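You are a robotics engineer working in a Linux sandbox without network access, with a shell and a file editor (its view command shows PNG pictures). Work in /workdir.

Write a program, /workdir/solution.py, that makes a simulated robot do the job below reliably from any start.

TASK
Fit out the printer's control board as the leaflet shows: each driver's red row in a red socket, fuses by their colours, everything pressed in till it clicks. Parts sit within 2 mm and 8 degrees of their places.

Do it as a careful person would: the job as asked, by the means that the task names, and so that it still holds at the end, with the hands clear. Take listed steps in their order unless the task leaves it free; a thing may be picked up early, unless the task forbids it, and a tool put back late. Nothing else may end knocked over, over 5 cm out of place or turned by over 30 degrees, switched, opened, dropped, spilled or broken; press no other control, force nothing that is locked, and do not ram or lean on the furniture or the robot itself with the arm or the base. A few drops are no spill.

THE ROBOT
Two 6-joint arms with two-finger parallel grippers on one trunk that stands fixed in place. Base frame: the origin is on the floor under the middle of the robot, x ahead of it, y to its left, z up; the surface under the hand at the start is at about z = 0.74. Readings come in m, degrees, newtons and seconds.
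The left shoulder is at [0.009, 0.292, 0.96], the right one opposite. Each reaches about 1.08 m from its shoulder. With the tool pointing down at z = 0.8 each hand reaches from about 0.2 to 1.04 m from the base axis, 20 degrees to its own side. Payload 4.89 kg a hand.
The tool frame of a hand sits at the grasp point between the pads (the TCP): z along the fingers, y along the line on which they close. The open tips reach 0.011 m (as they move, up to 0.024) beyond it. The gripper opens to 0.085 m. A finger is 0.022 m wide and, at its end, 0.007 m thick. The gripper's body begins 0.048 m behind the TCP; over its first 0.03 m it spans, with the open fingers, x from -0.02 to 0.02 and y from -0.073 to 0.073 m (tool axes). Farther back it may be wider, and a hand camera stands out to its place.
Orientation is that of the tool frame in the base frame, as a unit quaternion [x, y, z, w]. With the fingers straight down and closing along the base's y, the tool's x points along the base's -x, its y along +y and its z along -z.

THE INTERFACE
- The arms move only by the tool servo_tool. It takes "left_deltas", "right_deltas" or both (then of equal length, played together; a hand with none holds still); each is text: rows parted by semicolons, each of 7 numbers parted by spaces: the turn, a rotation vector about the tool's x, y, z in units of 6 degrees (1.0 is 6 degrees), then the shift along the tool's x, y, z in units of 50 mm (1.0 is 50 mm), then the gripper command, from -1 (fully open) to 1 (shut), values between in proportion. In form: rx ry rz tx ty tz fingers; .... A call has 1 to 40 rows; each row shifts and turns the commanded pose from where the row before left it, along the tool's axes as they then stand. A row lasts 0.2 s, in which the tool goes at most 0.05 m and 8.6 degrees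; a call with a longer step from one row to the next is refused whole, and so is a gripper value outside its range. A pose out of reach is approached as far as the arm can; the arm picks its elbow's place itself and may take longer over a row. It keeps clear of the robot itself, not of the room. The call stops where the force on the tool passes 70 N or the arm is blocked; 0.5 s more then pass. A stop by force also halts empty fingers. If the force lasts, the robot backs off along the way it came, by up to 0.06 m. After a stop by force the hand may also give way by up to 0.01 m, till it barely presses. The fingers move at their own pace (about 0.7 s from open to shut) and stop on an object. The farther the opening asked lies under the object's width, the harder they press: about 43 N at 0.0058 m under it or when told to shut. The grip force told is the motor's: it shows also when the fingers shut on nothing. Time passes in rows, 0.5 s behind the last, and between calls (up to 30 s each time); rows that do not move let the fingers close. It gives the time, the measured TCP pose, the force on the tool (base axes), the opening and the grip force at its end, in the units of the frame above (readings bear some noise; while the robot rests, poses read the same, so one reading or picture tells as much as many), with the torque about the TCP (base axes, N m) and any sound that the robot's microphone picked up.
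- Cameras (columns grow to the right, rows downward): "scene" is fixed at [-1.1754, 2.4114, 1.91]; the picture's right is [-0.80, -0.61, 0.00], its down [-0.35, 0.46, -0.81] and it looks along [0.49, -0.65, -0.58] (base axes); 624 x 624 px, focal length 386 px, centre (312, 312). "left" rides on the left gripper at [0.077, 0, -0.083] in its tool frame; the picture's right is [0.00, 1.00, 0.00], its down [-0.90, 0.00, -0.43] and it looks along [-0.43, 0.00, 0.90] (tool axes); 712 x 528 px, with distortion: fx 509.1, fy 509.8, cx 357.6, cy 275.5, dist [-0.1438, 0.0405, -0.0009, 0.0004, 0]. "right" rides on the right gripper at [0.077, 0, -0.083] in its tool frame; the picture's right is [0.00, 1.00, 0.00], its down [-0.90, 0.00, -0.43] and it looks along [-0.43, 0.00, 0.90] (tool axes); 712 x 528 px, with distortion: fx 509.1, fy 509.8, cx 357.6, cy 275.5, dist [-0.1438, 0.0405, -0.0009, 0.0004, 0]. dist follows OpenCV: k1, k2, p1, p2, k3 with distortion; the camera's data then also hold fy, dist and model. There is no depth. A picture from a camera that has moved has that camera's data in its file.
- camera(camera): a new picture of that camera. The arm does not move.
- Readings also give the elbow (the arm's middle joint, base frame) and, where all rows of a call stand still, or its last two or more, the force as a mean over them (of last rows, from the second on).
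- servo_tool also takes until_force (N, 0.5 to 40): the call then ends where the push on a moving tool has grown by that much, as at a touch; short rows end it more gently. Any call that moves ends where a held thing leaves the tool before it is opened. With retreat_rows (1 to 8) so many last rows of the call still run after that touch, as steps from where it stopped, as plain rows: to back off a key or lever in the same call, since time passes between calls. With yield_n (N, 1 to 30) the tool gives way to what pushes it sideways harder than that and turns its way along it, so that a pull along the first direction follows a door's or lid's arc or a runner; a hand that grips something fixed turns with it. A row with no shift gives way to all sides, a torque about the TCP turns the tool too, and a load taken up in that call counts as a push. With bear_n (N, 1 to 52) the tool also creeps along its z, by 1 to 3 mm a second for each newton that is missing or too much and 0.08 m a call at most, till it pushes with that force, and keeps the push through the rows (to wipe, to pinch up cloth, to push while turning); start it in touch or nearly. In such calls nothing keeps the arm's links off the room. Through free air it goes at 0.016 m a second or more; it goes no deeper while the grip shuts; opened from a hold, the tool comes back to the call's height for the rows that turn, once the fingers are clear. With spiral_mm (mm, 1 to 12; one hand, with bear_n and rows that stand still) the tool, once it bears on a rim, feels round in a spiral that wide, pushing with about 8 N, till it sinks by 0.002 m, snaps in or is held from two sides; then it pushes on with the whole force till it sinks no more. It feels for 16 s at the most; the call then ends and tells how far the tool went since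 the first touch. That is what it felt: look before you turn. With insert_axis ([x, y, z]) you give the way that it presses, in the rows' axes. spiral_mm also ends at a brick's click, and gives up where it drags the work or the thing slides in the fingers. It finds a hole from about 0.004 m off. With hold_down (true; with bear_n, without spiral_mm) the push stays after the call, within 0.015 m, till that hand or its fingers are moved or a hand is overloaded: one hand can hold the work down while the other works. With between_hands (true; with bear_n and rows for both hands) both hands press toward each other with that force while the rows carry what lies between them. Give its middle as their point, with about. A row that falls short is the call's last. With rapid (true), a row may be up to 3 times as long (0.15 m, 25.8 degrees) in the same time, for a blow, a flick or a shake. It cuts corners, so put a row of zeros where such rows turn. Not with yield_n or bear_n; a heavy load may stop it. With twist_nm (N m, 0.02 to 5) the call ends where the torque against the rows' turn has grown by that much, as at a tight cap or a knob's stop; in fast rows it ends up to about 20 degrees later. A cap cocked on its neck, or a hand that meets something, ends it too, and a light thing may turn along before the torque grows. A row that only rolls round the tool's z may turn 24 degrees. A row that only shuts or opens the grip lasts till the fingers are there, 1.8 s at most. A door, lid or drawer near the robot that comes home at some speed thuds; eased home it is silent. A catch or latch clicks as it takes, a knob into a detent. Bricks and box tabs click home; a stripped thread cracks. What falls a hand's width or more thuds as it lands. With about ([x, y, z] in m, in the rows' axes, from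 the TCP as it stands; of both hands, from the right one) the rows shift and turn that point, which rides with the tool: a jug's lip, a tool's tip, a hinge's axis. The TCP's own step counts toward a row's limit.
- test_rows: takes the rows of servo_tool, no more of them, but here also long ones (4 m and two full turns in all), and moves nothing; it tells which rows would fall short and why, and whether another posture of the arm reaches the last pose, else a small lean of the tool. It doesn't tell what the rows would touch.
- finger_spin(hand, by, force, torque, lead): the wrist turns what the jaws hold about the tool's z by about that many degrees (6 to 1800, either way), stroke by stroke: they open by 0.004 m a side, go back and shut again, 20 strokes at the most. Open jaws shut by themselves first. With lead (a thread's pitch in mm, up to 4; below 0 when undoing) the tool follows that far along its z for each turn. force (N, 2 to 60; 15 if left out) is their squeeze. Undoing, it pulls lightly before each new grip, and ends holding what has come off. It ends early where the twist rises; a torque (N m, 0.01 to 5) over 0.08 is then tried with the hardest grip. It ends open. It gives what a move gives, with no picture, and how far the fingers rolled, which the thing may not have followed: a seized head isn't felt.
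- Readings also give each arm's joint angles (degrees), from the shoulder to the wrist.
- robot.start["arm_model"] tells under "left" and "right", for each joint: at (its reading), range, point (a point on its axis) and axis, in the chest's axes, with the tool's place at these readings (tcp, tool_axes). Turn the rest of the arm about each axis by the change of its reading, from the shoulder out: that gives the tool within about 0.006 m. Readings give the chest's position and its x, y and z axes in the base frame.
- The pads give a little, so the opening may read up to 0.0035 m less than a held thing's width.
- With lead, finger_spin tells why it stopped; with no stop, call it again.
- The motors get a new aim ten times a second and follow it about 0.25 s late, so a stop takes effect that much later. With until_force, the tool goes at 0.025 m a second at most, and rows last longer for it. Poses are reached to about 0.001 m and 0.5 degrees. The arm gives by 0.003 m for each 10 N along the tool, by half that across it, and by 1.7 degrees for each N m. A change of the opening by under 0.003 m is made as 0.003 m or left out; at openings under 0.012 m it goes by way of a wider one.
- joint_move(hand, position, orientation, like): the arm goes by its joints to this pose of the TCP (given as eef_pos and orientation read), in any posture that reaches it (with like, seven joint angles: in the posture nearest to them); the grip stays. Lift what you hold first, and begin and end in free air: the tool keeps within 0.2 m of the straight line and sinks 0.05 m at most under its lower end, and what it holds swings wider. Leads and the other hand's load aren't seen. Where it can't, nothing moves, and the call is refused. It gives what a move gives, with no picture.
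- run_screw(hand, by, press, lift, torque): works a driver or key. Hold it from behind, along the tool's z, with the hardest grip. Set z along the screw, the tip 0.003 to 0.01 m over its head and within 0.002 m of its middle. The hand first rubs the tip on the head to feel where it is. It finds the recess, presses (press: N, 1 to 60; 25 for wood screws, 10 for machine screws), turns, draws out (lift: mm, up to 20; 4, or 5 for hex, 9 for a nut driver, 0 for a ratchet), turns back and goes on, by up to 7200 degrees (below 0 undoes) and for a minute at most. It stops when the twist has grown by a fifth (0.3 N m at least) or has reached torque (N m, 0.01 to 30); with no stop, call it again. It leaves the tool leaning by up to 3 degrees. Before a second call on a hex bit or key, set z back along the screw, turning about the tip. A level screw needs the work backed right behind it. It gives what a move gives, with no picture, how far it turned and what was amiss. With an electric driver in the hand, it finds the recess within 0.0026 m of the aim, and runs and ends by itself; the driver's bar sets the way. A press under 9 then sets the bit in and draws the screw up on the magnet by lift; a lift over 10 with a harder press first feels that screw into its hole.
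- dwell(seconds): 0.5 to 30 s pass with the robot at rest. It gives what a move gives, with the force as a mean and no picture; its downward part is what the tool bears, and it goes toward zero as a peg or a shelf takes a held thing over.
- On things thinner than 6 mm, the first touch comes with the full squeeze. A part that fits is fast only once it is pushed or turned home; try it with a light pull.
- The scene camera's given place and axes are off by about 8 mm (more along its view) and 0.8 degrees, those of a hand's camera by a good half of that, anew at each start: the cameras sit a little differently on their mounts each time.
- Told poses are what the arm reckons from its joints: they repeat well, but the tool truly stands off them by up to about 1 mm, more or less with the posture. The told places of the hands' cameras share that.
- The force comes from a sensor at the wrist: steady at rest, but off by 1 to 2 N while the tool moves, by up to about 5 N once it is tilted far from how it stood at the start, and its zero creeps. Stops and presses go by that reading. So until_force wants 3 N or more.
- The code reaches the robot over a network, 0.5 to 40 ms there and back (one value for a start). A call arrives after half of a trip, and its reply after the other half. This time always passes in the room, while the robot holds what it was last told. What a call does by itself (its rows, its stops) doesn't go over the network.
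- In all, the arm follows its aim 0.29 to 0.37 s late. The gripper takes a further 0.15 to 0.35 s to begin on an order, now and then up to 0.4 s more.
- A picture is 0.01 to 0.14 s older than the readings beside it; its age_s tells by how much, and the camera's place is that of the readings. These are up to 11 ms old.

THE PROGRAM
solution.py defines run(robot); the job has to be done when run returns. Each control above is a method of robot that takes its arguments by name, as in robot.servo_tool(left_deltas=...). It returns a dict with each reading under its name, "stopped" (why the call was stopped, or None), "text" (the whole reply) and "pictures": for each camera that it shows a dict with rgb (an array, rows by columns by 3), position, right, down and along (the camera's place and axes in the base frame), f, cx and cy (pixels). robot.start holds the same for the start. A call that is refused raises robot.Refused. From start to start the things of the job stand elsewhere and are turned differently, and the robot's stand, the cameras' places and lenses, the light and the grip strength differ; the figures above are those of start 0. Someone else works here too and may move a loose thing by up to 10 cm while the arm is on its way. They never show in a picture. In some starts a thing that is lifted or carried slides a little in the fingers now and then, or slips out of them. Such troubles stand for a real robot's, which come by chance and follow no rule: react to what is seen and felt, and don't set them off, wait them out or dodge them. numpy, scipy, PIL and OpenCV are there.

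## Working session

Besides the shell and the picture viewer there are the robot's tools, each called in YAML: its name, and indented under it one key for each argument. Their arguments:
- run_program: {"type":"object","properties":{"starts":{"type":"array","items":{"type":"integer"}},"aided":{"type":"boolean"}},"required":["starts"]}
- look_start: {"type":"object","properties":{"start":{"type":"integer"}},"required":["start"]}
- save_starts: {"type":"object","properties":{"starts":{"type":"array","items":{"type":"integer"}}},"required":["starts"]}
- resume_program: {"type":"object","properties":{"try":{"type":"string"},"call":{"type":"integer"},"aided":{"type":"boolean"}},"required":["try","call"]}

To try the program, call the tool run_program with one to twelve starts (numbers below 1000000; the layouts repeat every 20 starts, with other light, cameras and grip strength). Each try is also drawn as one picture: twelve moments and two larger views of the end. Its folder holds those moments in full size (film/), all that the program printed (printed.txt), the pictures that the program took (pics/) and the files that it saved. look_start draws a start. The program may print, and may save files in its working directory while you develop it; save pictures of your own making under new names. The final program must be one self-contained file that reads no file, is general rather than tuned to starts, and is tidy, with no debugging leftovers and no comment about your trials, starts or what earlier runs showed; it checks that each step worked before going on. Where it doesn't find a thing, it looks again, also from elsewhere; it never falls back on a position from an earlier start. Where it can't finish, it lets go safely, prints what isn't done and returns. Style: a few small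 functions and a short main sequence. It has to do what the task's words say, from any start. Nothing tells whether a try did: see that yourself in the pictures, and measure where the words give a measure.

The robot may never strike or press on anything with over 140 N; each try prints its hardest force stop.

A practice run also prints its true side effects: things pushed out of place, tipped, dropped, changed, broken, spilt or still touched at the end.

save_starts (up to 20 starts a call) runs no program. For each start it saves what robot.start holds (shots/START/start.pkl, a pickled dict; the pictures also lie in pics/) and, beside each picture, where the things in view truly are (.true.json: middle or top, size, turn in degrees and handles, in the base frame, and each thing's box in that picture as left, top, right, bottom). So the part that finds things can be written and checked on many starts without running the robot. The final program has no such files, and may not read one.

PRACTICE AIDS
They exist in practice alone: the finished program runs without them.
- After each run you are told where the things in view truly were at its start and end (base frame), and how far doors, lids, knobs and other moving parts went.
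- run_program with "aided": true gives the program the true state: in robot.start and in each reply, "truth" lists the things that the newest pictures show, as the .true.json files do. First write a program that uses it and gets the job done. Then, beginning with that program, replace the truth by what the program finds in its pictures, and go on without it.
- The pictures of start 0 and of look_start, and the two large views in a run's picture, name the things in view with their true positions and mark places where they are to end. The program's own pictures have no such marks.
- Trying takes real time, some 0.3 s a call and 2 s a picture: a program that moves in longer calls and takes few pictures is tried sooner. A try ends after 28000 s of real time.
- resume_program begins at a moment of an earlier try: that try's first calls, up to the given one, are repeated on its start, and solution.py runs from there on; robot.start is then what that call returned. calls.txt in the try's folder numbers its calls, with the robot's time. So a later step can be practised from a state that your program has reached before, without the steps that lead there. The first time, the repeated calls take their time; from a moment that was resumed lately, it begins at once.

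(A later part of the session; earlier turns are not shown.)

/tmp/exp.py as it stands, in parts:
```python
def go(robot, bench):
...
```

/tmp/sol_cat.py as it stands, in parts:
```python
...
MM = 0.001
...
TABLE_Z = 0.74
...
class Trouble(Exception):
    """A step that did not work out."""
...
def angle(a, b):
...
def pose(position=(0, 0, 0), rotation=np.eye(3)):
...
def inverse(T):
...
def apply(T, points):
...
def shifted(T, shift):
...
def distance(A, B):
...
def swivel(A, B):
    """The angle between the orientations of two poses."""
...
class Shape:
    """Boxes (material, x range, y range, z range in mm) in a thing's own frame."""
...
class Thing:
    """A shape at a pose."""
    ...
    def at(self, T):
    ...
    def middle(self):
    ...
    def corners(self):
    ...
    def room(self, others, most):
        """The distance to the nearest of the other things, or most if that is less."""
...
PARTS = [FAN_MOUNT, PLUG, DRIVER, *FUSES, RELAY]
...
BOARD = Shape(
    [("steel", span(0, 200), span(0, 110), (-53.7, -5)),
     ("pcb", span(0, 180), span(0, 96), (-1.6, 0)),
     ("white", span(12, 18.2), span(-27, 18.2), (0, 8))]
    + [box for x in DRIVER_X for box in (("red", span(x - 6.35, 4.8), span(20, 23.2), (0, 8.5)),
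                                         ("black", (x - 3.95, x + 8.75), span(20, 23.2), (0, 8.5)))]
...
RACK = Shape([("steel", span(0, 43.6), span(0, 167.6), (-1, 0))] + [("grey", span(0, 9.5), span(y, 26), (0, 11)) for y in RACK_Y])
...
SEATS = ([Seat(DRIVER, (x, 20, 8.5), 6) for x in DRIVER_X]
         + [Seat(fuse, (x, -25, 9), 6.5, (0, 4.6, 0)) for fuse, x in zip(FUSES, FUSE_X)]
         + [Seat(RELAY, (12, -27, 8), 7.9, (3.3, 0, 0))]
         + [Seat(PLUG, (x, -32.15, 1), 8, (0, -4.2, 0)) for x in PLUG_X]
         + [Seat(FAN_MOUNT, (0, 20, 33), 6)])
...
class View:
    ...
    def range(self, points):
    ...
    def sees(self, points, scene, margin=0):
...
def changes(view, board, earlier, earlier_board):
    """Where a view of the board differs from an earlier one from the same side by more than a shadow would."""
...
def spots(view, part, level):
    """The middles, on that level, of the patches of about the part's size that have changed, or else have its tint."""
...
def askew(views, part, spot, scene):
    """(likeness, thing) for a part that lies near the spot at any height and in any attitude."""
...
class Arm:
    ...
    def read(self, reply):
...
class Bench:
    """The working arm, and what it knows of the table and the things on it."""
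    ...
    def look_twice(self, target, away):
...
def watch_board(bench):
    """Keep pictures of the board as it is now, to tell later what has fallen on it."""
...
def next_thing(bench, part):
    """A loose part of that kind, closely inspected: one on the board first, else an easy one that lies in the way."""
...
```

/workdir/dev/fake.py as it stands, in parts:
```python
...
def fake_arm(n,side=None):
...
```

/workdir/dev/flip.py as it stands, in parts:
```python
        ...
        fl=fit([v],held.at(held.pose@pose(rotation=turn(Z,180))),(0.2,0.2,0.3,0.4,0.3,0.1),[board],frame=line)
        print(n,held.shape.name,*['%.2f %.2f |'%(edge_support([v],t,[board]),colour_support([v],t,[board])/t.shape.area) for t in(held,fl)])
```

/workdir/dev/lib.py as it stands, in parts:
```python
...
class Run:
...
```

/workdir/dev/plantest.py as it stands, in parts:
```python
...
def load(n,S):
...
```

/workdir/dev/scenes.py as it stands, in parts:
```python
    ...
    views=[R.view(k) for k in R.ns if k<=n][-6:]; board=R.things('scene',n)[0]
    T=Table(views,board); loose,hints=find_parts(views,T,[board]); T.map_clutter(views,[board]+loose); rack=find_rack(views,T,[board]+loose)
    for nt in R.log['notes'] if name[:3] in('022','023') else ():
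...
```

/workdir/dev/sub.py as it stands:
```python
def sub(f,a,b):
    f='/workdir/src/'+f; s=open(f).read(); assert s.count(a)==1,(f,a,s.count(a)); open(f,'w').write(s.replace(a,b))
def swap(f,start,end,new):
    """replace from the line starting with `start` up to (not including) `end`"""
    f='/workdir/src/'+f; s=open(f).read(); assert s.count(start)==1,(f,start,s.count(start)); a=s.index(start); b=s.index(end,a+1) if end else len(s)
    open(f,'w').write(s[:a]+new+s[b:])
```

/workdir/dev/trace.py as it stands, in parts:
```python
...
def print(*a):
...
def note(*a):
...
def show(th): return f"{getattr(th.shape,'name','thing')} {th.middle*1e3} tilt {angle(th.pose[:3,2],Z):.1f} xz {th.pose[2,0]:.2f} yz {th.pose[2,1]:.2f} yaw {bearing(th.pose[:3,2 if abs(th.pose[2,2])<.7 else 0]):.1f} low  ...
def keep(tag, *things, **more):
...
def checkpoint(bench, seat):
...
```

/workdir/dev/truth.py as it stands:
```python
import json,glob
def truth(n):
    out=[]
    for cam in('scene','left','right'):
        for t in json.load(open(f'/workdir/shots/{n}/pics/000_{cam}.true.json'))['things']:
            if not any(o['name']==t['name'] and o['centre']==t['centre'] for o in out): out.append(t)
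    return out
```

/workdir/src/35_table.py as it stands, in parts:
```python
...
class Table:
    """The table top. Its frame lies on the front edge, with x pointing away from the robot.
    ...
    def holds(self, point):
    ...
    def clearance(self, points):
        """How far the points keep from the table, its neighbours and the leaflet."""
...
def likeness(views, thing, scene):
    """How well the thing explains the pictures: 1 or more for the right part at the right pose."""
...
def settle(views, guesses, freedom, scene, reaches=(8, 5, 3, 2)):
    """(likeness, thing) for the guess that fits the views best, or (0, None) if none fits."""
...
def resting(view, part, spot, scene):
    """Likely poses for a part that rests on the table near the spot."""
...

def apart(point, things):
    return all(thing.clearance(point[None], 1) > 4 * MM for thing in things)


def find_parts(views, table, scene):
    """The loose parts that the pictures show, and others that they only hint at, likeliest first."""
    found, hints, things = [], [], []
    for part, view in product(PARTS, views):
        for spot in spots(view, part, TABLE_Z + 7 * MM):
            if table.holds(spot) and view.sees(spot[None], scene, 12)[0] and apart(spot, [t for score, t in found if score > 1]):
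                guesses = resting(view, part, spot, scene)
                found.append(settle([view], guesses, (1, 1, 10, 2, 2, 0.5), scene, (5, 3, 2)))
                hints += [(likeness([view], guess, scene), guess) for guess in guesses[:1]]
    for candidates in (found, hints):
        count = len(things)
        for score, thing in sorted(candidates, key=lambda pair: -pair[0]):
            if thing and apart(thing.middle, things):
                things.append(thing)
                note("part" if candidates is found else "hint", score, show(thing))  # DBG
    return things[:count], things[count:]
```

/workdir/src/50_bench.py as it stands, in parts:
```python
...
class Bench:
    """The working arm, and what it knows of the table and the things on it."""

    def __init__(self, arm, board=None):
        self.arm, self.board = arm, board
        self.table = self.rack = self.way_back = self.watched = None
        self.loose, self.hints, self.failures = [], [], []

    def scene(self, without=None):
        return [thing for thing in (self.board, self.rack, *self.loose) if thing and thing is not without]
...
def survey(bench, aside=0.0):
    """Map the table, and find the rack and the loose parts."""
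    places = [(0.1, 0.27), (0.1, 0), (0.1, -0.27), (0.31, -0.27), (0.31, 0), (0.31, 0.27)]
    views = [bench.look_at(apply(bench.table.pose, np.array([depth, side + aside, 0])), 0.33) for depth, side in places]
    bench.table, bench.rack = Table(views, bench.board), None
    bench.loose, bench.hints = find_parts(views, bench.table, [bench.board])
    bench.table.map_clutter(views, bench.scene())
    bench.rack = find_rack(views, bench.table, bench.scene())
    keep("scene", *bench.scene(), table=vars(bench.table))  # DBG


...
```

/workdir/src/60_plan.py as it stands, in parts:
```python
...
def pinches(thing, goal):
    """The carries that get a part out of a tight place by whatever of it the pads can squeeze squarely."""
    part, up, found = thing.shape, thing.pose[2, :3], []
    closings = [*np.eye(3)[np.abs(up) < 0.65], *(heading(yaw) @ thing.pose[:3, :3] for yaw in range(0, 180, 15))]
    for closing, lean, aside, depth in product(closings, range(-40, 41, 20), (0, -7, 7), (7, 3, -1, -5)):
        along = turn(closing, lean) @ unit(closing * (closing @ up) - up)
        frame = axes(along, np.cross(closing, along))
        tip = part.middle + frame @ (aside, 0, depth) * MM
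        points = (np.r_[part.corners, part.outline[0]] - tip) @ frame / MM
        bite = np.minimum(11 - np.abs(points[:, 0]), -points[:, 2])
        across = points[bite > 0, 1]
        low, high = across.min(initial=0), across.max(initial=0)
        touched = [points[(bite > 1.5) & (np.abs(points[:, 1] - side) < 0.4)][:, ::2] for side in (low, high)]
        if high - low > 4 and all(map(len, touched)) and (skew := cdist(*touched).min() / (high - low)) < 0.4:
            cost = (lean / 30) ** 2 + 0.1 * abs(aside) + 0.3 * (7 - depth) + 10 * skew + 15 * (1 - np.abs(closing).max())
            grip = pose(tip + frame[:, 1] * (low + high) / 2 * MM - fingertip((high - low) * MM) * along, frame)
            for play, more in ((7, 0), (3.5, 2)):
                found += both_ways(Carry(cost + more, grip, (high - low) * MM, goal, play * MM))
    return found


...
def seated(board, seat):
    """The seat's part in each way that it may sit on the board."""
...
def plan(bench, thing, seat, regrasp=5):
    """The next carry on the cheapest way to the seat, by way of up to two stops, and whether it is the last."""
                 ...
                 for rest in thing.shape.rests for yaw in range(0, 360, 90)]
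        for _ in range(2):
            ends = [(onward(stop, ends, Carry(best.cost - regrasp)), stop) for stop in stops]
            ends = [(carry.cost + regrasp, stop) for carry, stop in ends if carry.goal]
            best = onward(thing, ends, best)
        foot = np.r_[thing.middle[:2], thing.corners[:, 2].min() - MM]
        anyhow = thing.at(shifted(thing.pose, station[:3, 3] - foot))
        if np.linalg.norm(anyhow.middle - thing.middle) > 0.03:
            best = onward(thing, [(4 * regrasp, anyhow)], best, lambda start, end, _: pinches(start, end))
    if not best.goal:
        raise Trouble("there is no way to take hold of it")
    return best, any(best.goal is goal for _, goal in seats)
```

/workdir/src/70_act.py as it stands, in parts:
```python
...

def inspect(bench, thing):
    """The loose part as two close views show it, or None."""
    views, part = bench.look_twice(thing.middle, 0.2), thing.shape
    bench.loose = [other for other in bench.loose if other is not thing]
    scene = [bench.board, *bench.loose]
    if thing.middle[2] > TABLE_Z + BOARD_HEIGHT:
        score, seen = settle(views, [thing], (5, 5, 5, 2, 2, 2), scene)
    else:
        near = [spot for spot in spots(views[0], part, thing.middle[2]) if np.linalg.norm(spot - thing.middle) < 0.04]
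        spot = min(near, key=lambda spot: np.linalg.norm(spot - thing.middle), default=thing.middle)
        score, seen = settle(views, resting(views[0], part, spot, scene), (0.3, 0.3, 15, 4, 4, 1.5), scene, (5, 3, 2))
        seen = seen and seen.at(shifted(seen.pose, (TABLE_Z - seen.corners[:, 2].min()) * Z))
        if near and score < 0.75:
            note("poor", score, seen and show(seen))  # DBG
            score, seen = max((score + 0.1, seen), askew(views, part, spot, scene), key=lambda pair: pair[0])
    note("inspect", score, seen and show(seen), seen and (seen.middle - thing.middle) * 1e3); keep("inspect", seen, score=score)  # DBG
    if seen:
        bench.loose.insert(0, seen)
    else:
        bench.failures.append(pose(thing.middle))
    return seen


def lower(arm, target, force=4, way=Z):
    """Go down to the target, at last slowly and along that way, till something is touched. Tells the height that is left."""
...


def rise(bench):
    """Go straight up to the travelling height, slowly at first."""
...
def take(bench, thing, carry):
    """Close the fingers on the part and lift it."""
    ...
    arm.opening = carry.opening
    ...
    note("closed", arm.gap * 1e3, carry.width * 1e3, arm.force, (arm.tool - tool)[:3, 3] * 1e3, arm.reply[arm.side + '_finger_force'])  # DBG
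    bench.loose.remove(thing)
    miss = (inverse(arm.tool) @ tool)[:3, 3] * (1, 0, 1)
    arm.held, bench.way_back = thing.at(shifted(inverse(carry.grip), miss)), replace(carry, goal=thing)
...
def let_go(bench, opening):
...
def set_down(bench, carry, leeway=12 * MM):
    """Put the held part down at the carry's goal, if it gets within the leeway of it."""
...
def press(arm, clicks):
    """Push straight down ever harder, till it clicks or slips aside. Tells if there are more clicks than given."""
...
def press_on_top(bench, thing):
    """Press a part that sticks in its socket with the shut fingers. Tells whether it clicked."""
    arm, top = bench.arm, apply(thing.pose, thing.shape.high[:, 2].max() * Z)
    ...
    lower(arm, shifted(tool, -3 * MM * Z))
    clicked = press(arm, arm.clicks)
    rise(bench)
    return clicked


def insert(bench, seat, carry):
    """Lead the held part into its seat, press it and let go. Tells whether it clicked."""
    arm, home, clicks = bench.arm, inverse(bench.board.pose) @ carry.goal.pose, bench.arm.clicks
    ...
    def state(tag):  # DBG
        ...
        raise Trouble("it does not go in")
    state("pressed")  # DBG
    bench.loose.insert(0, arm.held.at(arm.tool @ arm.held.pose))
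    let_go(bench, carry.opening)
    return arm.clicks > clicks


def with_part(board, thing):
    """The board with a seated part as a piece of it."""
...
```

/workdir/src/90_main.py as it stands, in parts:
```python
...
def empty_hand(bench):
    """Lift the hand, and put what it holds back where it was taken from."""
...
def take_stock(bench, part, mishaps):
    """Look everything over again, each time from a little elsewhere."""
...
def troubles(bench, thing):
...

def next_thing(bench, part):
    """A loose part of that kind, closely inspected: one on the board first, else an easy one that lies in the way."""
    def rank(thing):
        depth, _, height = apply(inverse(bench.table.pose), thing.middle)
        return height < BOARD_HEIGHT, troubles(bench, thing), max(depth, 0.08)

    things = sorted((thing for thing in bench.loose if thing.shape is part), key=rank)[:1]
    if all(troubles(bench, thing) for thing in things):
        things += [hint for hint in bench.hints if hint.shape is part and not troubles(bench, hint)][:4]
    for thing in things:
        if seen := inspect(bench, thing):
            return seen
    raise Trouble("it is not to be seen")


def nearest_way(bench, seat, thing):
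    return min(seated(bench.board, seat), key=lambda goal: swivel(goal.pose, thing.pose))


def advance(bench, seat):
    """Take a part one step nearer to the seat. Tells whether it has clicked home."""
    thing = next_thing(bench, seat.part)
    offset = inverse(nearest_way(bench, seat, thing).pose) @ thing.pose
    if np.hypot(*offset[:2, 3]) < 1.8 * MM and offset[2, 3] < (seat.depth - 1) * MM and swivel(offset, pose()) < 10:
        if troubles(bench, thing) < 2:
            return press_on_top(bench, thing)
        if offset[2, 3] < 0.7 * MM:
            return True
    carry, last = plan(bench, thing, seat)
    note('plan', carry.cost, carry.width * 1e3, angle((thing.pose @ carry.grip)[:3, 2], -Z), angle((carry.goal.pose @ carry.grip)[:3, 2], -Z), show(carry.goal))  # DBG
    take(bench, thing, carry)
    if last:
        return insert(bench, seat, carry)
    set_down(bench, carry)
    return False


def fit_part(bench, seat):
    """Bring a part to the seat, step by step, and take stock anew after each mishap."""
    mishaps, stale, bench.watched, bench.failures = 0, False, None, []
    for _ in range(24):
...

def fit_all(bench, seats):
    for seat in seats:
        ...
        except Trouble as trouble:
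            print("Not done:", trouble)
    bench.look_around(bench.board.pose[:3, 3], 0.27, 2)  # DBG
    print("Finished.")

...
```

View /workdir/v/a.png

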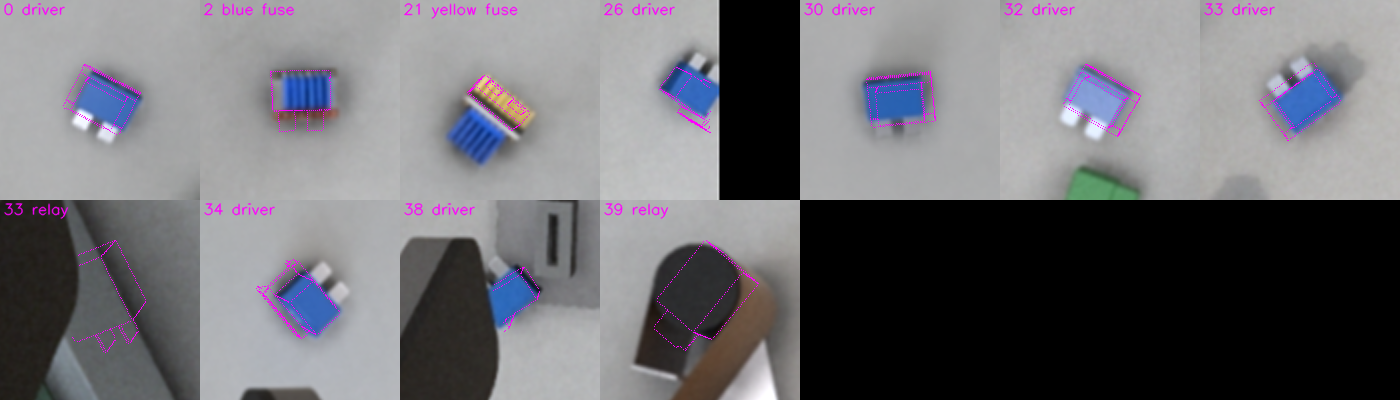

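```bash
cd /workdir; cat > /tmp/ed.py <<'E'
exec(open('dev/sub.py').read())
f='35_table.py'
swap(f,'def apart(',None,'''def apart(point, things):
    """Whether the point, seen from above, is off all the things."""
    return all(np.hypot(*(point - thing.middle)[:2]) > 0.013 and thing.clearance(np.c_[[point[:2]], thing.middle[2:]], 1) > 3 * MM
               for thing in things)


def find_parts(views, table, scene, wanted):
    """The wanted parts that the pictures show best, and others that they only hint at, likeliest first."""
    found, things, hints = [], [], []
    for part, view in product(PARTS, views):
        for spot in spots(view, part, TABLE_Z + 7 * MM) if part in wanted else ():
            if table.holds(spot) and view.sees(spot[None], scene, 12)[0] and apart(spot, [t for score, t in found if score > 1]):
                guesses = resting(view, part, spot, scene)
                found.append(settle([view], guesses, (1, 1, 10, 2, 2, 0.5), scene, (5, 3, 2)))
                found += [(likeness([view], guess, scene) - 2, guess) for guess in guesses[:1]]
    for score, thing in sorted(found, key=lambda pair: -pair[0]):
        if thing and apart(thing.middle, things + hints):
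            lacking = sum(other.shape is thing.shape for other in things) < wanted.count(thing.shape)
            (things if lacking and score > 0 else hints).append(thing)
            note("part" if thing in things else "hint", score, show(thing))  # DBG
    return things, hints


''')
f='50_bench.py'
sub(f,'find_parts(views, bench.table, [bench.board])','find_parts(views, bench.table, [bench.board], [seat.part for seat in bench.seats])')
sub(f,'self.arm, self.board = arm, board','self.arm, self.board, self.seats = arm, board, list(SEATS)')
sub(f,'"""The working arm, and what it knows of the table and the things on it."""','"""The working arm, the seats that are still empty, and what is known of the table and the things on it."""')
sub(f,'def __init__(self, arm, board=None)','def __init__(self, arm, board)')
sub('90_main.py','''            print("Not done:", trouble)
''','''            print("Not done:", trouble)
        bench.seats.remove(seat)
''')
sub('70_act.py','''    bench.loose.remove(thing)
    miss =''','''    if arm.gap > carry.width + 2.5 * MM:
        let_go(bench, carry.opening)
        raise Trouble("what the fingers hold is too wide")
    bench.loose.remove(thing)
    miss =''')
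E
python3 /tmp/ed.py; grep -h '] closed' runs/02[045]_*/notes.txt | awk '{print $3-$4}' | sort -n | awk '{a[NR]=$1} END{print NR, a[1],a[5],a[10],a[20],a[int(NR/2)],a[NR-5],a[NR-2],a[NR-1],a[NR]}'
sed -i 's/find_parts(views,T,\[board\])/find_parts(views,T,[board],[s.part for s in SEATS])/' dev/scenes.py
sed -i 's/bench.rack = unpack(S\[.rack.\]);/bench.rack = unpack(S["rack"]); bench.seats = SEATS[S["seat"]:];/' dev/trace.py
export OMP_NUM_THREADS=1 OPENBLAS_NUM_THREADS=1
python3 dev/scenes.py /tmp/s1.pkl 016_start0 020_start2 020_start5 020_start7 020_start9 022_start21 022_start23 022_start24 022_start26 022_start28 > /tmp/o1 2>&1 &
python3 dev/scenes.py /tmp/s2.pkl 022_start30 022_start31 022_start32 022_start33 022_start34 023_start35 023_start36 023_start37 023_start38 023_start39 > /tmp/o2 2>&1; wait; cat /tmp/o1 /tmp/o2 | cut -c1-26 | paste -sd' '; python3 -c "
import pickle
S={**pickle.load(open('/tmp/s1.pkl','rb')),**pickle.load(open('/tmp/s2.pkl','rb'))}; pickle.dump(S,open('dev/scenes.pkl','wb'))"; sed -i 's/^sheet.*//; s/^print(sorted.*//' /tmp/t.py; python3 /tmp/t.py
```

```text
319 -25 -19.1 -5.125 -0.3 0 0.3 0.4 0.4 0.5
016_start0 12 rack True hi 020_start2 12 rack True hi 020_start5 12 rack True hi 020_start7 12 rack True hi 020_start9 12 rack True hi 022_start21 12 rack True h 022_start23 12 rack True h 022_start24 12 rack True h 022_start26 12 rack True h 022_start28 12 rack True h 022_start30 12 rack True h 022_start31 12 rack True h 022_start32 12 rack True h 022_start33 12 rack True h 022_start34 12 rack True h 023_start35 12 rack True h 023_start36 12 rack True h 023_start37 12 rack True h 023_start38 12 rack True h 023_start39 12 rack True h
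```

```bash
cd /workdir; cat > /tmp/ed.py <<'E'
exec(open('dev/sub.py').read())
f='35_table.py'
swap(f,'def apart(','def find_parts','''def apart(point, things):
    return all(np.hypot(*(point - thing.middle)[:2]) > 0.013 for thing in things)


''')
sub('70_act.py','''        seen = seen and seen.at(shifted(seen.pose, (TABLE_Z - seen.corners[:, 2].min()) * Z))
''','''        if seen and (above := seen.corners[:, 2].min() - TABLE_Z) < 3 * MM:
            seen = seen.at(shifted(seen.pose, -above * Z))
''')
sub('60_plan.py','[(4 * regrasp, anyhow)]','[(6 * regrasp, anyhow)]')
E
python3 /tmp/ed.py; grep -h '] inspect' runs/02[2345]_*/notes.txt | grep -o 'low [-0-9.]*' | awk '{print $2}' | sort -n | awk '{a[NR]=$1} END{print NR, a[1],a[5],a[int(NR/2)],a[NR-20],a[NR-10],a[NR-5],a[NR-2],a[NR-1],a[NR]}'
cat > dev/plantest.py <<'E'
exec(open('dev/lib.py').read()); exec(open('dev/fake.py').read())
def load(n,S):
    bp,rp,loose,tv=S; by={p.name:p for p in PARTS}
    b=Bench(fake_arm(n),Thing(BOARD,bp)); b.rack=Thing(RACK,rp); b.loose=[Thing(by[k],T) for k,T in loose]
    b.table=Table.__new__(Table); vars(b.table).update(tv); return b
inspect=lambda b,t:t
def simulate(b,verbose=True):
    res=[]
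    for seat in SEATS:
        th=next_thing(b,seat.part); line=f"{seat.part.name:11} {th.middle[:2].round(2)}"; t=time.time(); cost=None
        for k in range(5):
            try: carry,last=plan(b,th,seat)
            except Trouble as e: line+=f" FAIL {e}"; b.loose.remove(th); res.append(None); break
            A,B=th.pose@carry.grip,carry.goal.pose@carry.grip; cost=cost or carry.cost
            line+=f" | c{carry.cost:.1f} w{carry.width*1e3:.0f} {angle(A[:3,2],-Z):.0f}>{angle(B[:3,2],-Z):.0f}"
            b.loose.remove(th)
            if last: b.board=with_part(b.board,carry.goal); res.append(k+1); break
            th=carry.goal; b.loose.append(th); line+=" @%.0f,%.0f"%tuple(apply(inverse(b.table.pose),th.middle)[:2]*1e3)
        else: res.append(None)
        if verbose or not res[-1] or cost>16: print('  ',line,f"{time.time()-t:.1f}s")
    return res
if __name__=='__main__':
    ALL=pickle.load(open('dev/scenes.pkl','rb'))
    for n in map(int,sys.argv[1:]): t=time.time(); print(n,simulate(load(n,ALL[n]),False),round(time.time()-t)); sys.stdout.flush()
E
export OMP_NUM_THREADS=1 OPENBLAS_NUM_THREADS=1
timeout 570 python3 dev/plantest.py 0 1 2 3 4 5 6 7 8 9 > /tmp/o1 2>&1 &
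timeout 570 python3 dev/plantest.py 10 11 12 13 14 15 16 17 18 19 > /tmp/o2 2>&1; wait; cat /tmp/o1 /tmp/o2 | cut -c1-200
```

```text
438 -3.8 -2.5 0.8 2.4 4.0 4.2 4.7 5.1 6.1
   driver      [0.93 0.03] | c34.3 w25 20>20 @68,112 | c11.3 w20 24>78 @68,112 | c0.3 w14 0>0 5.8s
0 [2, 2, 2, 2, 3, 2, 2, 2, 2, 2, 2, 1] 17
   driver      [ 0.91 -0.02] | c17.7 w20 15>15 @68,215 | c11.1 w20 78>24 @68,215 | c0.3 w14 0>0 5.1s
   driver      [0.95 0.03] | c34.0 w23 23>23 @68,215 | c11.3 w20 24>78 @68,215 | c0.3 w14 0>0 5.4s
   driver      [ 0.97 -0.04] | c36.1 w21 40>40 @68,215 | c11.2 w20 24>78 @68,215 | c0.3 w14 0>0 5.7s
1 [1, 1, 3, 3, 3, 2, 2, 2, 2, 2, 2, 1] 19
   driver      [ 0.74 -0.16] | c22.4 w20 62>63 @68,187 | c11.1 w20 78>24 @68,187 | c0.3 w14 0>0 6.4s
   driver      [ 0.92 -0.12] | c17.2 w20 3>3 @68,187 | c11.1 w20 78>24 @68,187 | c0.3 w14 0>0 5.3s
2 [2, 1, 2, 3, 3, 2, 2, 2, 2, 2, 2, 1] 19
   driver      [0.92 0.01] | c19.7 w20 39>39 @68,184 | c11.2 w20 24>78 @68,184 | c0.3 w14 0>0 5.8s
3 [2, 2, 2, 1, 3, 2, 2, 2, 2, 2, 2, 1] 16
   driver      [0.86 0.02] | c17.1 w20 0>0 @68,166 | c11.1 w20 78>24 @68,166 | c0.3 w14 0>0 5.7s
   red fuse    [ 0.84 -0.34] | c16.7 w19 2>2 @68,166 | c5.1 w19 79>9 1.1s
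4 [2, 2, 2, 3, 1, 2, 2, 2, 2, 2, 2, 1] 16
5 [2, 2, 2, 2, 2, 2, 2, 2, 2, 2, 2, 1] 16
   driver      [ 0.93 -0.05] | c33.9 w25 20>20 @68,143 | c11.2 w20 24>78 @68,143 | c0.3 w14 0>0 6.2s
   red fuse    [ 0.87 -0.29] | c35.5 w23 0>0 @68,143 | c12.0 w19 19>0 @68,143 | c5.1 w19 79>9 2.3s
6 [2, 2, 2, 2, 3, 3, 2, 2, 2, 2, 2, 1] 20
   driver      [ 0.79 -0.02] | c17.2 w20 0>0 @68,152 | c11.2 w20 78>24 @68,152 | c0.3 w14 0>0 6.1s
   driver      [0.95 0.  ] | c34.0 w23 23>23 @68,152 | c11.3 w20 24>78 @68,152 | c0.3 w14 0>0 6.0s
7 [2, 2, 3, 2, 3, 2, 2, 2, 2, 2, 2, 1] 22
   driver      [0.78 0.02] | c17.1 w20 0>0 @68,249 | c11.1 w20 78>24 @68,249 | c0.3 w14 0>0 5.4s
   driver      [ 0.96 -0.  ] | c33.8 w25 20>20 @68,249 | c11.3 w20 24>78 @68,249 | c0.3 w14 0>0 5.8s
8 [2, 3, 2, 2, 3, 2, 2, 2, 1, 2, 2, 1] 20
   driver      [0.84 0.01] | c17.1 w20 0>0 @68,7 | c11.1 w20 78>24 @68,7 | c0.3 w14 0>0 5.9s
   driver      [0.9  0.03] | c17.2 w20 9>9 @68,7 | c11.1 w20 78>24 @68,7 | c0.3 w14 0>0 5.6s
   driver      [0.95 0.07] | c22.2 w20 48>48 @68,7 | c11.1 w20 78>24 @68,7 | c0.3 w14 0>0 5.6s
   yellow fuse [ 0.8 -0.3] | c18.1 w19 2>2 @68,7 | c5.2 w19 76>12 1.0s
9 [2, 2, 3, 3, 3, 2, 2, 2, 2, 2, 2, 1] 25
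   driver      [ 0.82 -0.03] | c17.1 w20 0>0 @68,3 | c11.1 w20 78>24 @68,3 | c0.3 w14 0>0 5.4s
   driver      [ 0.89 -0.  ] | c17.2 w20 9>9 @68,3 | c11.1 w20 78>24 @68,3 | c0.3 w14 0>0 5.5s
   driver      [ 0.9  -0.04] | c17.8 w20 3>3 @68,3 | c11.8 w20 78>24 @68,3 | c0.9 w14 6>6 5.7s
10 [2, 2, 3, 3, 3, 2, 2, 2, 2, 2, 2, 1] 23
   driver      [ 0.87 -0.02] | c17.1 w20 0>0 @68,76 | c11.1 w20 78>24 @68,76 | c0.3 w14 0>0 5.5s
11 [2, 2, 2, 3, 2, 2, 2, 2, 2, 2, 2, 1] 17
   driver      [0.8  0.06] | c17.1 w20 0>0 @68,139 | c11.1 w20 78>24 @68,139 | c0.3 w14 0>0 5.3s
   driver      [0.97 0.05] | c26.1 w23 58>58 @68,139 | c11.1 w20 78>24 @68,139 | c0.3 w14 0>0 5.7s
12 [2, 2, 2, 3, 3, 2, 2, 2, 2, 2, 2, 1] 20
   driver      [ 0.72 -0.16] | c17.3 w20 0>0 @68,-101 | c11.3 w20 75>27 @68,-101 | c0.3 w14 0>0 6.7s
   driver      [0.77 0.03] | c17.3 w20 0>0 @68,-101 | c11.3 w20 75>27 @68,-101 | c0.3 w14 0>0 6.3s
   driver      [ 0.84 -0.  ] | c17.3 w20 0>0 @68,-101 | c11.3 w20 75>27 @68,-101 | c0.3 w14 0>0 6.0s
   driver      [ 0.92 -0.06] | c17.3 w20 6>6 @68,-101 | c11.3 w20 75>27 @68,-101 | c0.3 w14 0>0 6.0s
   driver      [ 0.98 -0.05] | c19.2 w20 33>33 @68,-101 | c11.3 w20 75>27 @68,-101 | c0.3 w14 0>0 5.8s
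13 [3, 3, 3, 3, 3, 2, 1, 2, 2, 3, 2, 1] 37
   driver      [0.73 0.68] | c17.1 w20 0>0 @68,-273 | c11.1 w20 78>24 @68,-273 | c0.3 w14 0>0 5.8s
14 [2, 2, 1, 2, 3, 2, 2, 2, 2, 2, 2, 1] 16
   driver      [ 0.81 -0.1 ] | c17.1 w20 0>0 @68,98 | c11.1 w20 78>24 @68,98 | c0.3 w14 0>0 6.0s
   blue fuse   [ 0.8 -0.4] | c33.2 w19 13>13 @68,98 | c16.5 w19 13>2 @68,98 | c5.2 w19 76>12 2.4s
15 [2, 2, 2, 3, 2, 2, 3, 2, 2, 3, 2, 1] 25
   driver      [ 0.82 -0.05] | c17.1 w20 0>0 @68,157 | c11.1 w20 78>24 @68,157 | c0.3 w14 0>0 5.8s
   driver      [ 0.85 -0.1 ] | c17.1 w20 0>0 @68,157 | c11.1 w20 78>24 @68,157 | c0.3 w14 0>0 5.5s
   driver      [ 0.91 -0.15] | c26.4 w23 61>61 @68,157 | c11.1 w20 78>24 @68,157 | c0.3 w14 0>0 6.4s
16 [2, 2, 3, 3, 3, 2, 2, 2, 2, 2, 2, 1] 25
   driver      [0.77 0.02] | c18.9 w20 30>30 @68,138 | c11.1 w20 78>24 @68,138 | c0.3 w14 0>0 6.1s
   driver      [0.9  0.09] | c18.9 w20 30>30 @68,138 | c11.1 w20 78>24 @68,138 | c0.3 w14 0>0 5.7s
   driver      [ 0.92 -0.04] | c18.7 w20 6>6 @68,138 | c11.1 w20 78>24 @68,138 | c0.3 w14 0>0 5.9s
   plug        [ 0.97 -0.45] | c19.0 w22 3>3 @68,138 | c9.0 w20 63>27 @68,138 | c0.4 w11 0>0 3.3s
17 [2, 2, 3, 3, 3, 2, 2, 2, 2, 2, 3, 1] 28
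   driver      [ 0.68 -0.02] | c17.1 w20 0>0 @68,121 | c11.1 w20 78>24 @68,121 | c0.3 w14 0>0 6.0s
   blue fuse   [ 0.77 -0.45] | c32.7 w13 3>3 @68,136 | c11.8 w19 2>0 @68,136 | c5.2 w19 76>12 1.9s
   yellow fuse [ 0.86 -0.47] | c34.8 w23 0>0 @68,136 | c11.8 w19 1>0 @68,136 | c5.2 w19 76>12 1.9s
18 [2, 3, 2, 2, 1, 2, 3, 3, 2, 2, 3, 1] 21
   yellow fuse [ 0.84 -0.44] | c38.6 w19 0>0 @68,110 | c11.8 w19 5>0 @68,110 | c5.2 w19 76>12 2.3s
19 [2, 2, 2, 1, 2, 2, 2, 3, 2, 2, 2, 1] 13
```

```bash
cd /workdir; grep '] inspect' runs/02[2345]_*/notes.txt | awk '{for(i=1;i<=NF;i++) if($i=="low" && $(i+1)>2.3) {split($1,a,"/"); print a[2],$3,$4,$(i+1)}}' | sed 's/02._start//' | paste -sd'|'; cat > dev/askew.py <<'E'
exec(open('dev/lib.py').read())
by={p.name:p for p in PARTS}
C=pickle.load(open('dev/onboard.pkl','rb')); out=[]
for k,(run,name,ns0,ns1,t,b) in enumerate(C):
    if k%2!=int(sys.argv[1]): continue
    R=Run(run); board=Thing(Shape(b[1]),b[2]); V=[R.view(n) for n in ns1]; t0=time.time(); part=by[name]
    for v,n in zip(V,ns0): v.changed=changes(v,board,R.view(n),board)
    S=[s for s in spots(V[0],part,board.pose[2,3]+0.012) if board.clearance(s[None] - 0.02 * Z, 1) < part.radius / 2]
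    spot=min(S,key=lambda s:np.linalg.norm(s-t['centre']),default=None)
    if spot is None: print(k,name,'no spot'); continue
    sc,th=askew(V,part,spot,[board]); V2=[R.view(n) for n in ns1[:2]]; sc2,th2=settle(V2,[th],(5,5,5,2,2,2),[board])
    print(k,name,len(S),'%.2f %.2f'%(sc,sc2),th2 and round(distance(th.pose,th2.pose)*1e3,1))
    out.append((k,name,b[1],inverse(board.pose)@th.pose))
pickle.dump(out,open(f'/tmp/a{sys.argv[1]}.pkl','wb'))
E
export OMP_NUM_THREADS=1 OPENBLAS_NUM_THREADS=1
python3 dev/askew.py 0 > /tmp/o1 & python3 dev/askew.py 1 > /tmp/o2; wait; cat /tmp/o1 /tmp/o2 | sort -n | paste -sd'|'
python3 -c "
import pickle
pickle.dump(sorted(pickle.load(open('/tmp/a0.pkl','rb'))+pickle.load(open('/tmp/a1.pkl','rb')),key=lambda c:c[0]),open('dev/strays.pkl','wb'))"
cat > dev/straytest.py <<'E'
exec(open('dev/plantest.py').read().split('if __name__')[0]); by={p.name:p for p in PARTS}
ALL=pickle.load(open('dev/scenes.pkl','rb'))
for n in map(int,sys.argv[1:]):
    line=f'{n}:'
    for k,name,boxes,T in pickle.load(open('dev/strays.pkl','rb')):
        b=load(n,ALL[n]); b.board=Thing(Shape(boxes),b.board.pose); th=Thing(by[name],b.board.pose@T); b.loose=[t for t in b.loose if t.shape is not th.shape]+[th]; t=time.time()
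        seat=[s for s in SEATS if s.part is th.shape][-1]
        try: c,last=plan(b,th,seat); tool=th.pose@c.grip; line+=f" [{k} {name[:3]} c{c.cost:.0f} w{c.width*1e3:.0f}+{c.play*1e3:.0f} t{angle(tool[:3,2],-Z):.0f} {time.time()-t:.0f}s]"
        except Trouble as e: line+=f" [{k} {name[:3]} FAIL {time.time()-t:.0f}s]"
    print(line,flush=True)
E
timeout 400 python3 dev/straytest.py 0 12 > /tmp/o1 2>&1 & timeout 400 python3 dev/straytest.py 9 5 > /tmp/o2 2>&1; wait; cat /tmp/o1 /tmp/o2
```

```text
23 0.897 driver 2.6|23 0.949 driver 3.8|23 0.939 driver 3.0|24 0.834 driver 2.4|26 0.972 yellow 5.1|26 1.013 fan 2.9|33 1.191 yellow 4.0|35 1.019 driver 2.8|36 1.006 driver 2.4|36 1.055 driver 3.0|38 1.165 blue 4.1|38 1.147 yellow 4.1|39 1.015 yellow 4.3|13 0.94 driver 6.1|13 0.77 driver 4.4|13 0.92 driver 3.1|13 0.698 driver 4.2|13 0.812 driver 4.0|13 0.684 driver 4.7|14 0.948 driver 3.4|1 0.938 driver 2.7|4 0.881 driver 4.0
0 driver 1 0.87 0.84 0.2|1 driver 1 1.00 0.96 0.1|2 driver 2 0.90 0.86 0.3|3 fan mount 1 0.93 0.91 0.0|4 fan mount 1 0.85 0.83 0.2|5 plug 1 0.97 0.61 2.4|6 plug 1 1.03 0.78 0.1|7 fan mount 1 0.87 1.00 0.8|8 driver 1 1.00 0.92 0.4|9 yellow fuse 1 1.30 1.25 0.0|10 plug 1 1.05 0.99 1.2|11 plug 2 1.04 0.81 0.0|12 fan mount 2 1.00 0.96 0.3|13 plug 1 1.02 0.59 0.5|14 fan mount 1 0.94 0.92 0.1|15 plug 1 0.96 0.76 1.5|16 fan mount no spot
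0: [0 dri c18 w15+7 t4 6s] [1 dri c1 w14+7 t3 0s] [2 dri c18 w10+7 t17 6s] [3 fan c1 w40+7 t15 0s] [4 fan c1 w40+7 t4 0s] [5 plu FAIL 13s] [6 plu c18 w20+7 t3 5s] [7 fan c1 w40+7 t1 0s] [8 dri c0 w14+7 t1 0s] [9 yel c36 w20+7 t40 4s] [10 plu c1 w11+7 t1 0s] [11 plu c33 w23+7 t0 14s] [12 fan c1 w40+7 t5 0s] [13 plu c34 w20+7 t0 7s] [14 fan c1 w40+7 t13 0s] [15 plu c18 w20+7 t31 7s]
12: [0 dri c18 w15+7 t4 7s] [1 dri c1 w14+7 t3 0s] [2 dri c18 w10+7 t18 5s] [3 fan c1 w40+7 t15 0s] [4 fan c1 w40+7 t4 0s] [5 plu c39 w25+7 t20 14s] [6 plu c18 w20+7 t3 7s] [7 fan c1 w40+7 t1 0s] [8 dri c0 w14+7 t1 0s] [9 yel c39 w22+7 t0 6s] [10 plu c1 w11+7 t1 0s] [11 plu c34 w23+7 t0 9s] [12 fan c1 w40+7 t5 0s] [13 plu c34 w20+7 t20 6s] [14 fan c1 w40+7 t13 0s] [15 plu c18 w20+7 t31 10s]
9: [0 dri c18 w15+7 t4 6s] [1 dri c1 w14+7 t3 0s] [2 dri c18 w10+7 t18 7s] [3 fan c1 w40+7 t15 0s] [4 fan c1 w40+7 t4 0s] [5 plu c39 w25+7 t20 11s] [6 plu c18 w20+7 t3 5s] [7 fan c3 w40+7 t11 0s] [8 dri c0 w14+7 t1 0s] [9 yel c37 w19+7 t0 4s] [10 plu c1 w11+7 t6 0s] [11 plu c33 w22+7 t0 10s] [12 fan c1 w40+7 t5 0s] [13 plu c34 w20+7 t20 5s] [14 fan c2 w40+7 t4 0s] [15 plu c13 w20+7 t14 3s]
5: [0 dri c18 w15+7 t4 5s] [1 dri c1 w14+7 t3 0s] [2 dri c18 w10+7 t18 5s] [3 fan c1 w40+7 t15 0s] [4 fan c1 w40+7 t4 0s] [5 plu FAIL 14s] [6 plu c18 w20+7 t3 5s] [7 fan c1 w40+7 t1 0s] [8 dri c0 w14+7 t1 0s] [9 yel c36 w20+7 t40 4s] [10 plu c1 w11+7 t1 0s] [11 plu c33 w22+7 t2 12s] [12 fan c1 w40+7 t5 0s] [13 plu c34 w20+7 t20 7s] [14 fan c1 w40+7 t13 0s] [15 plu c18 w20+7 t31 6s]
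```

```bash
cd /workdir; cat > /tmp/ed.py <<'E'
exec(open('dev/sub.py').read())
f='70_act.py'
swap(f,'def inspect(','def lower','''def inspect(bench, thing):
    """The loose part on the table as two close views show it, or None."""
    views, part = bench.look_twice(thing.middle, 0.2), thing.shape
    bench.loose = [other for other in bench.loose if other is not thing]
    scene = [bench.board, *bench.loose]
    near = [spot for spot in spots(views[0], part, thing.middle[2]) if np.linalg.norm(spot - thing.middle) < 0.04]
    spot = min(near, key=lambda spot: np.linalg.norm(spot - thing.middle), default=thing.middle)
    score, seen = settle(views, resting(views[0], part, spot, scene), (0.3, 0.3, 15, 4, 4, 1.5), scene, (5, 3, 2))
    if seen:
        note("raw", score, show(seen))  # DBG
        lying = seen.at(shifted(seen.pose, (TABLE_Z - seen.corners[:, 2].min()) * Z))
        seen = lying if lying.room(bench.loose, MM) else seen
    if near and score < 0.7:
        score, seen = max((score + 0.1, seen), askew(views, part, spot, scene), key=lambda pair: pair[0])
    note("inspect", score, seen and show(seen), seen and (seen.middle - thing.middle) * 1e3); keep("inspect", seen, score=score)  # DBG
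    if seen:
        bench.loose.insert(0, seen)
    else:
        bench.failures.append(pose(thing.middle))
    return seen


''')
sub('60_plan.py','(0, -7, 7), (7, 3, -1, -5)','range(-15, 16, 5), range(7, -9, -3)')
sub('60_plan.py','0.1 * abs(aside) +','(aside / 7) ** 2 +')
sub(f,'''    state("pressed")  # DBG
    bench.loose.insert(0, arm.held.at(arm.tool @ arm.held.pose))
    let_go(bench, carry.opening)
    return arm.clicks > clicks
''','''    state("pressed")  # DBG
    thing = arm.held.at(arm.tool @ arm.held.pose)
    let_go(bench, carry.opening)
    if arm.clicks == clicks:
        press_on_top(bench, thing)
    return thing
''')
sub(f,'''"""Lead the held part into its seat, press it and let go. Tells whether it clicked."""''','''"""Lead the held part into its seat and press it till it clicks. Gives the part."""''')
sub(f,'''with the shut fingers. Tells whether it clicked."""''','''with the shut fingers, till it clicks."""''')
sub(f,'''    clicked = press(arm, arm.clicks)
    rise(bench)
    return clicked
''','''    if not press(arm, arm.clicks):
        raise Trouble("it does not click")
    rise(bench)
''')
f='90_main.py'
swap(f,'def next_thing','def fit_all','''def next_thing(bench, part):
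    """A loose part of that kind: one that has fallen on the board, else an easy one that lies in the way."""
    def rank(thing):
        return troubles(bench, thing), max(apply(inverse(bench.table.pose), thing.middle)[0], 0.08)

    things = sorted((thing for thing in bench.loose if thing.shape is part), key=rank)
    for thing in things:
        if thing.middle[2] > bench.board.pose[2, 3]:
            return thing
    hints = [hint for hint in bench.hints if hint.shape is part and not troubles(bench, hint)]
    for thing in things[:1] + (hints[:4] if all(troubles(bench, thing) for thing in things) else []):
        if seen := inspect(bench, thing):
            return seen
    raise Trouble("it is not to be seen")


def nearest_way(bench, seat, thing):
    return min(seated(bench.board, seat), key=lambda goal: swivel(goal.pose, thing.pose))


def advance(bench, seat):
    """Take a part one step nearer to the seat. Gives the part once it is home."""
    thing = next_thing(bench, seat.part)
    offset = inverse(nearest_way(bench, seat, thing).pose) @ thing.pose
    in_socket = np.hypot(*offset[:2, 3]) < 1.8 * MM and offset[2, 3] < (seat.depth - 1) * MM and swivel(offset, pose()) < 10
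    if in_socket and troubles(bench, thing) < 2:
        press_on_top(bench, thing)
    elif not in_socket or offset[2, 3] > 0.7 * MM:
        carry, last = plan(bench, thing, seat)
        note('plan', carry.cost, carry.width * 1e3, angle((thing.pose @ carry.grip)[:3, 2], -Z), angle((carry.goal.pose @ carry.grip)[:3, 2], -Z), show(carry.goal))  # DBG
        take(bench, thing, carry)
        return insert(bench, seat, carry) if last else set_down(bench, carry)
    bench.loose.remove(thing)
    return thing


def fit_part(bench, seat):
    """Bring a part to the seat, step by step, and take stock anew after each mishap."""
    mishaps, stale, bench.watched, bench.failures = 0, False, None, []
    for _ in range(24):
        try:
            if stale:
                take_stock(bench, seat.part, mishaps)
                stale = False
            checkpoint(bench, seat)  # DBG
            if not bench.watched:
                watch_board(bench)
            if thing := advance(bench, seat):
                bench.board = with_part(bench.board, nearest_way(bench, seat, thing))
                return
        except Trouble as trouble:
            print(f"{seat.part.name}: {trouble}")
            mishaps, stale = mishaps + 1, True
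            if mishaps > 5:
                break
    empty_hand(bench)
    raise Trouble(f"the {seat.part.name} could not be fitted")


''')
E
python3 /tmp/ed.py; export OMP_NUM_THREADS=1 OPENBLAS_NUM_THREADS=1
timeout 500 python3 dev/straytest.py 0 > /tmp/o1 2>&1 & timeout 500 python3 dev/straytest.py 5 > /tmp/o2 2>&1; wait; cat /tmp/o1 /tmp/o2; dev/mk.sh; cp -r src bak/src_026
```

```text
0: [0 dri c18 w15+7 t4 5s] [1 dri c1 w14+7 t3 0s] [2 dri c18 w10+7 t17 4s] [3 fan c1 w40+7 t15 0s] [4 fan c1 w40+7 t4 0s] [5 plu c40 w14+4 t42 21s] [6 plu c18 w20+7 t3 4s] [7 fan c1 w40+7 t1 0s] [8 dri c0 w14+7 t1 0s] [9 yel c36 w20+7 t40 7s] [10 plu c1 w11+7 t1 0s] [11 plu c33 w23+7 t0 9s] [12 fan c1 w40+7 t5 0s] [13 plu c33 w20+7 t0 7s] [14 fan c1 w40+7 t13 0s] [15 plu c18 w20+7 t31 7s]
5: [0 dri c18 w15+7 t4 5s] [1 dri c1 w14+7 t3 0s] [2 dri c18 w10+7 t18 3s] [3 fan c1 w40+7 t15 0s] [4 fan c1 w40+7 t4 0s] [5 plu c40 w14+4 t42 22s] [6 plu c18 w20+7 t3 4s] [7 fan c1 w40+7 t1 0s] [8 dri c0 w14+7 t1 0s] [9 yel c36 w20+7 t40 6s] [10 plu c1 w11+7 t1 0s] [11 plu c34 w23+7 t0 15s] [12 fan c1 w40+7 t5 0s] [13 plu c33 w20+7 t0 6s] [14 fan c1 w40+7 t13 0s] [15 plu c18 w20+7 t31 6s]
```

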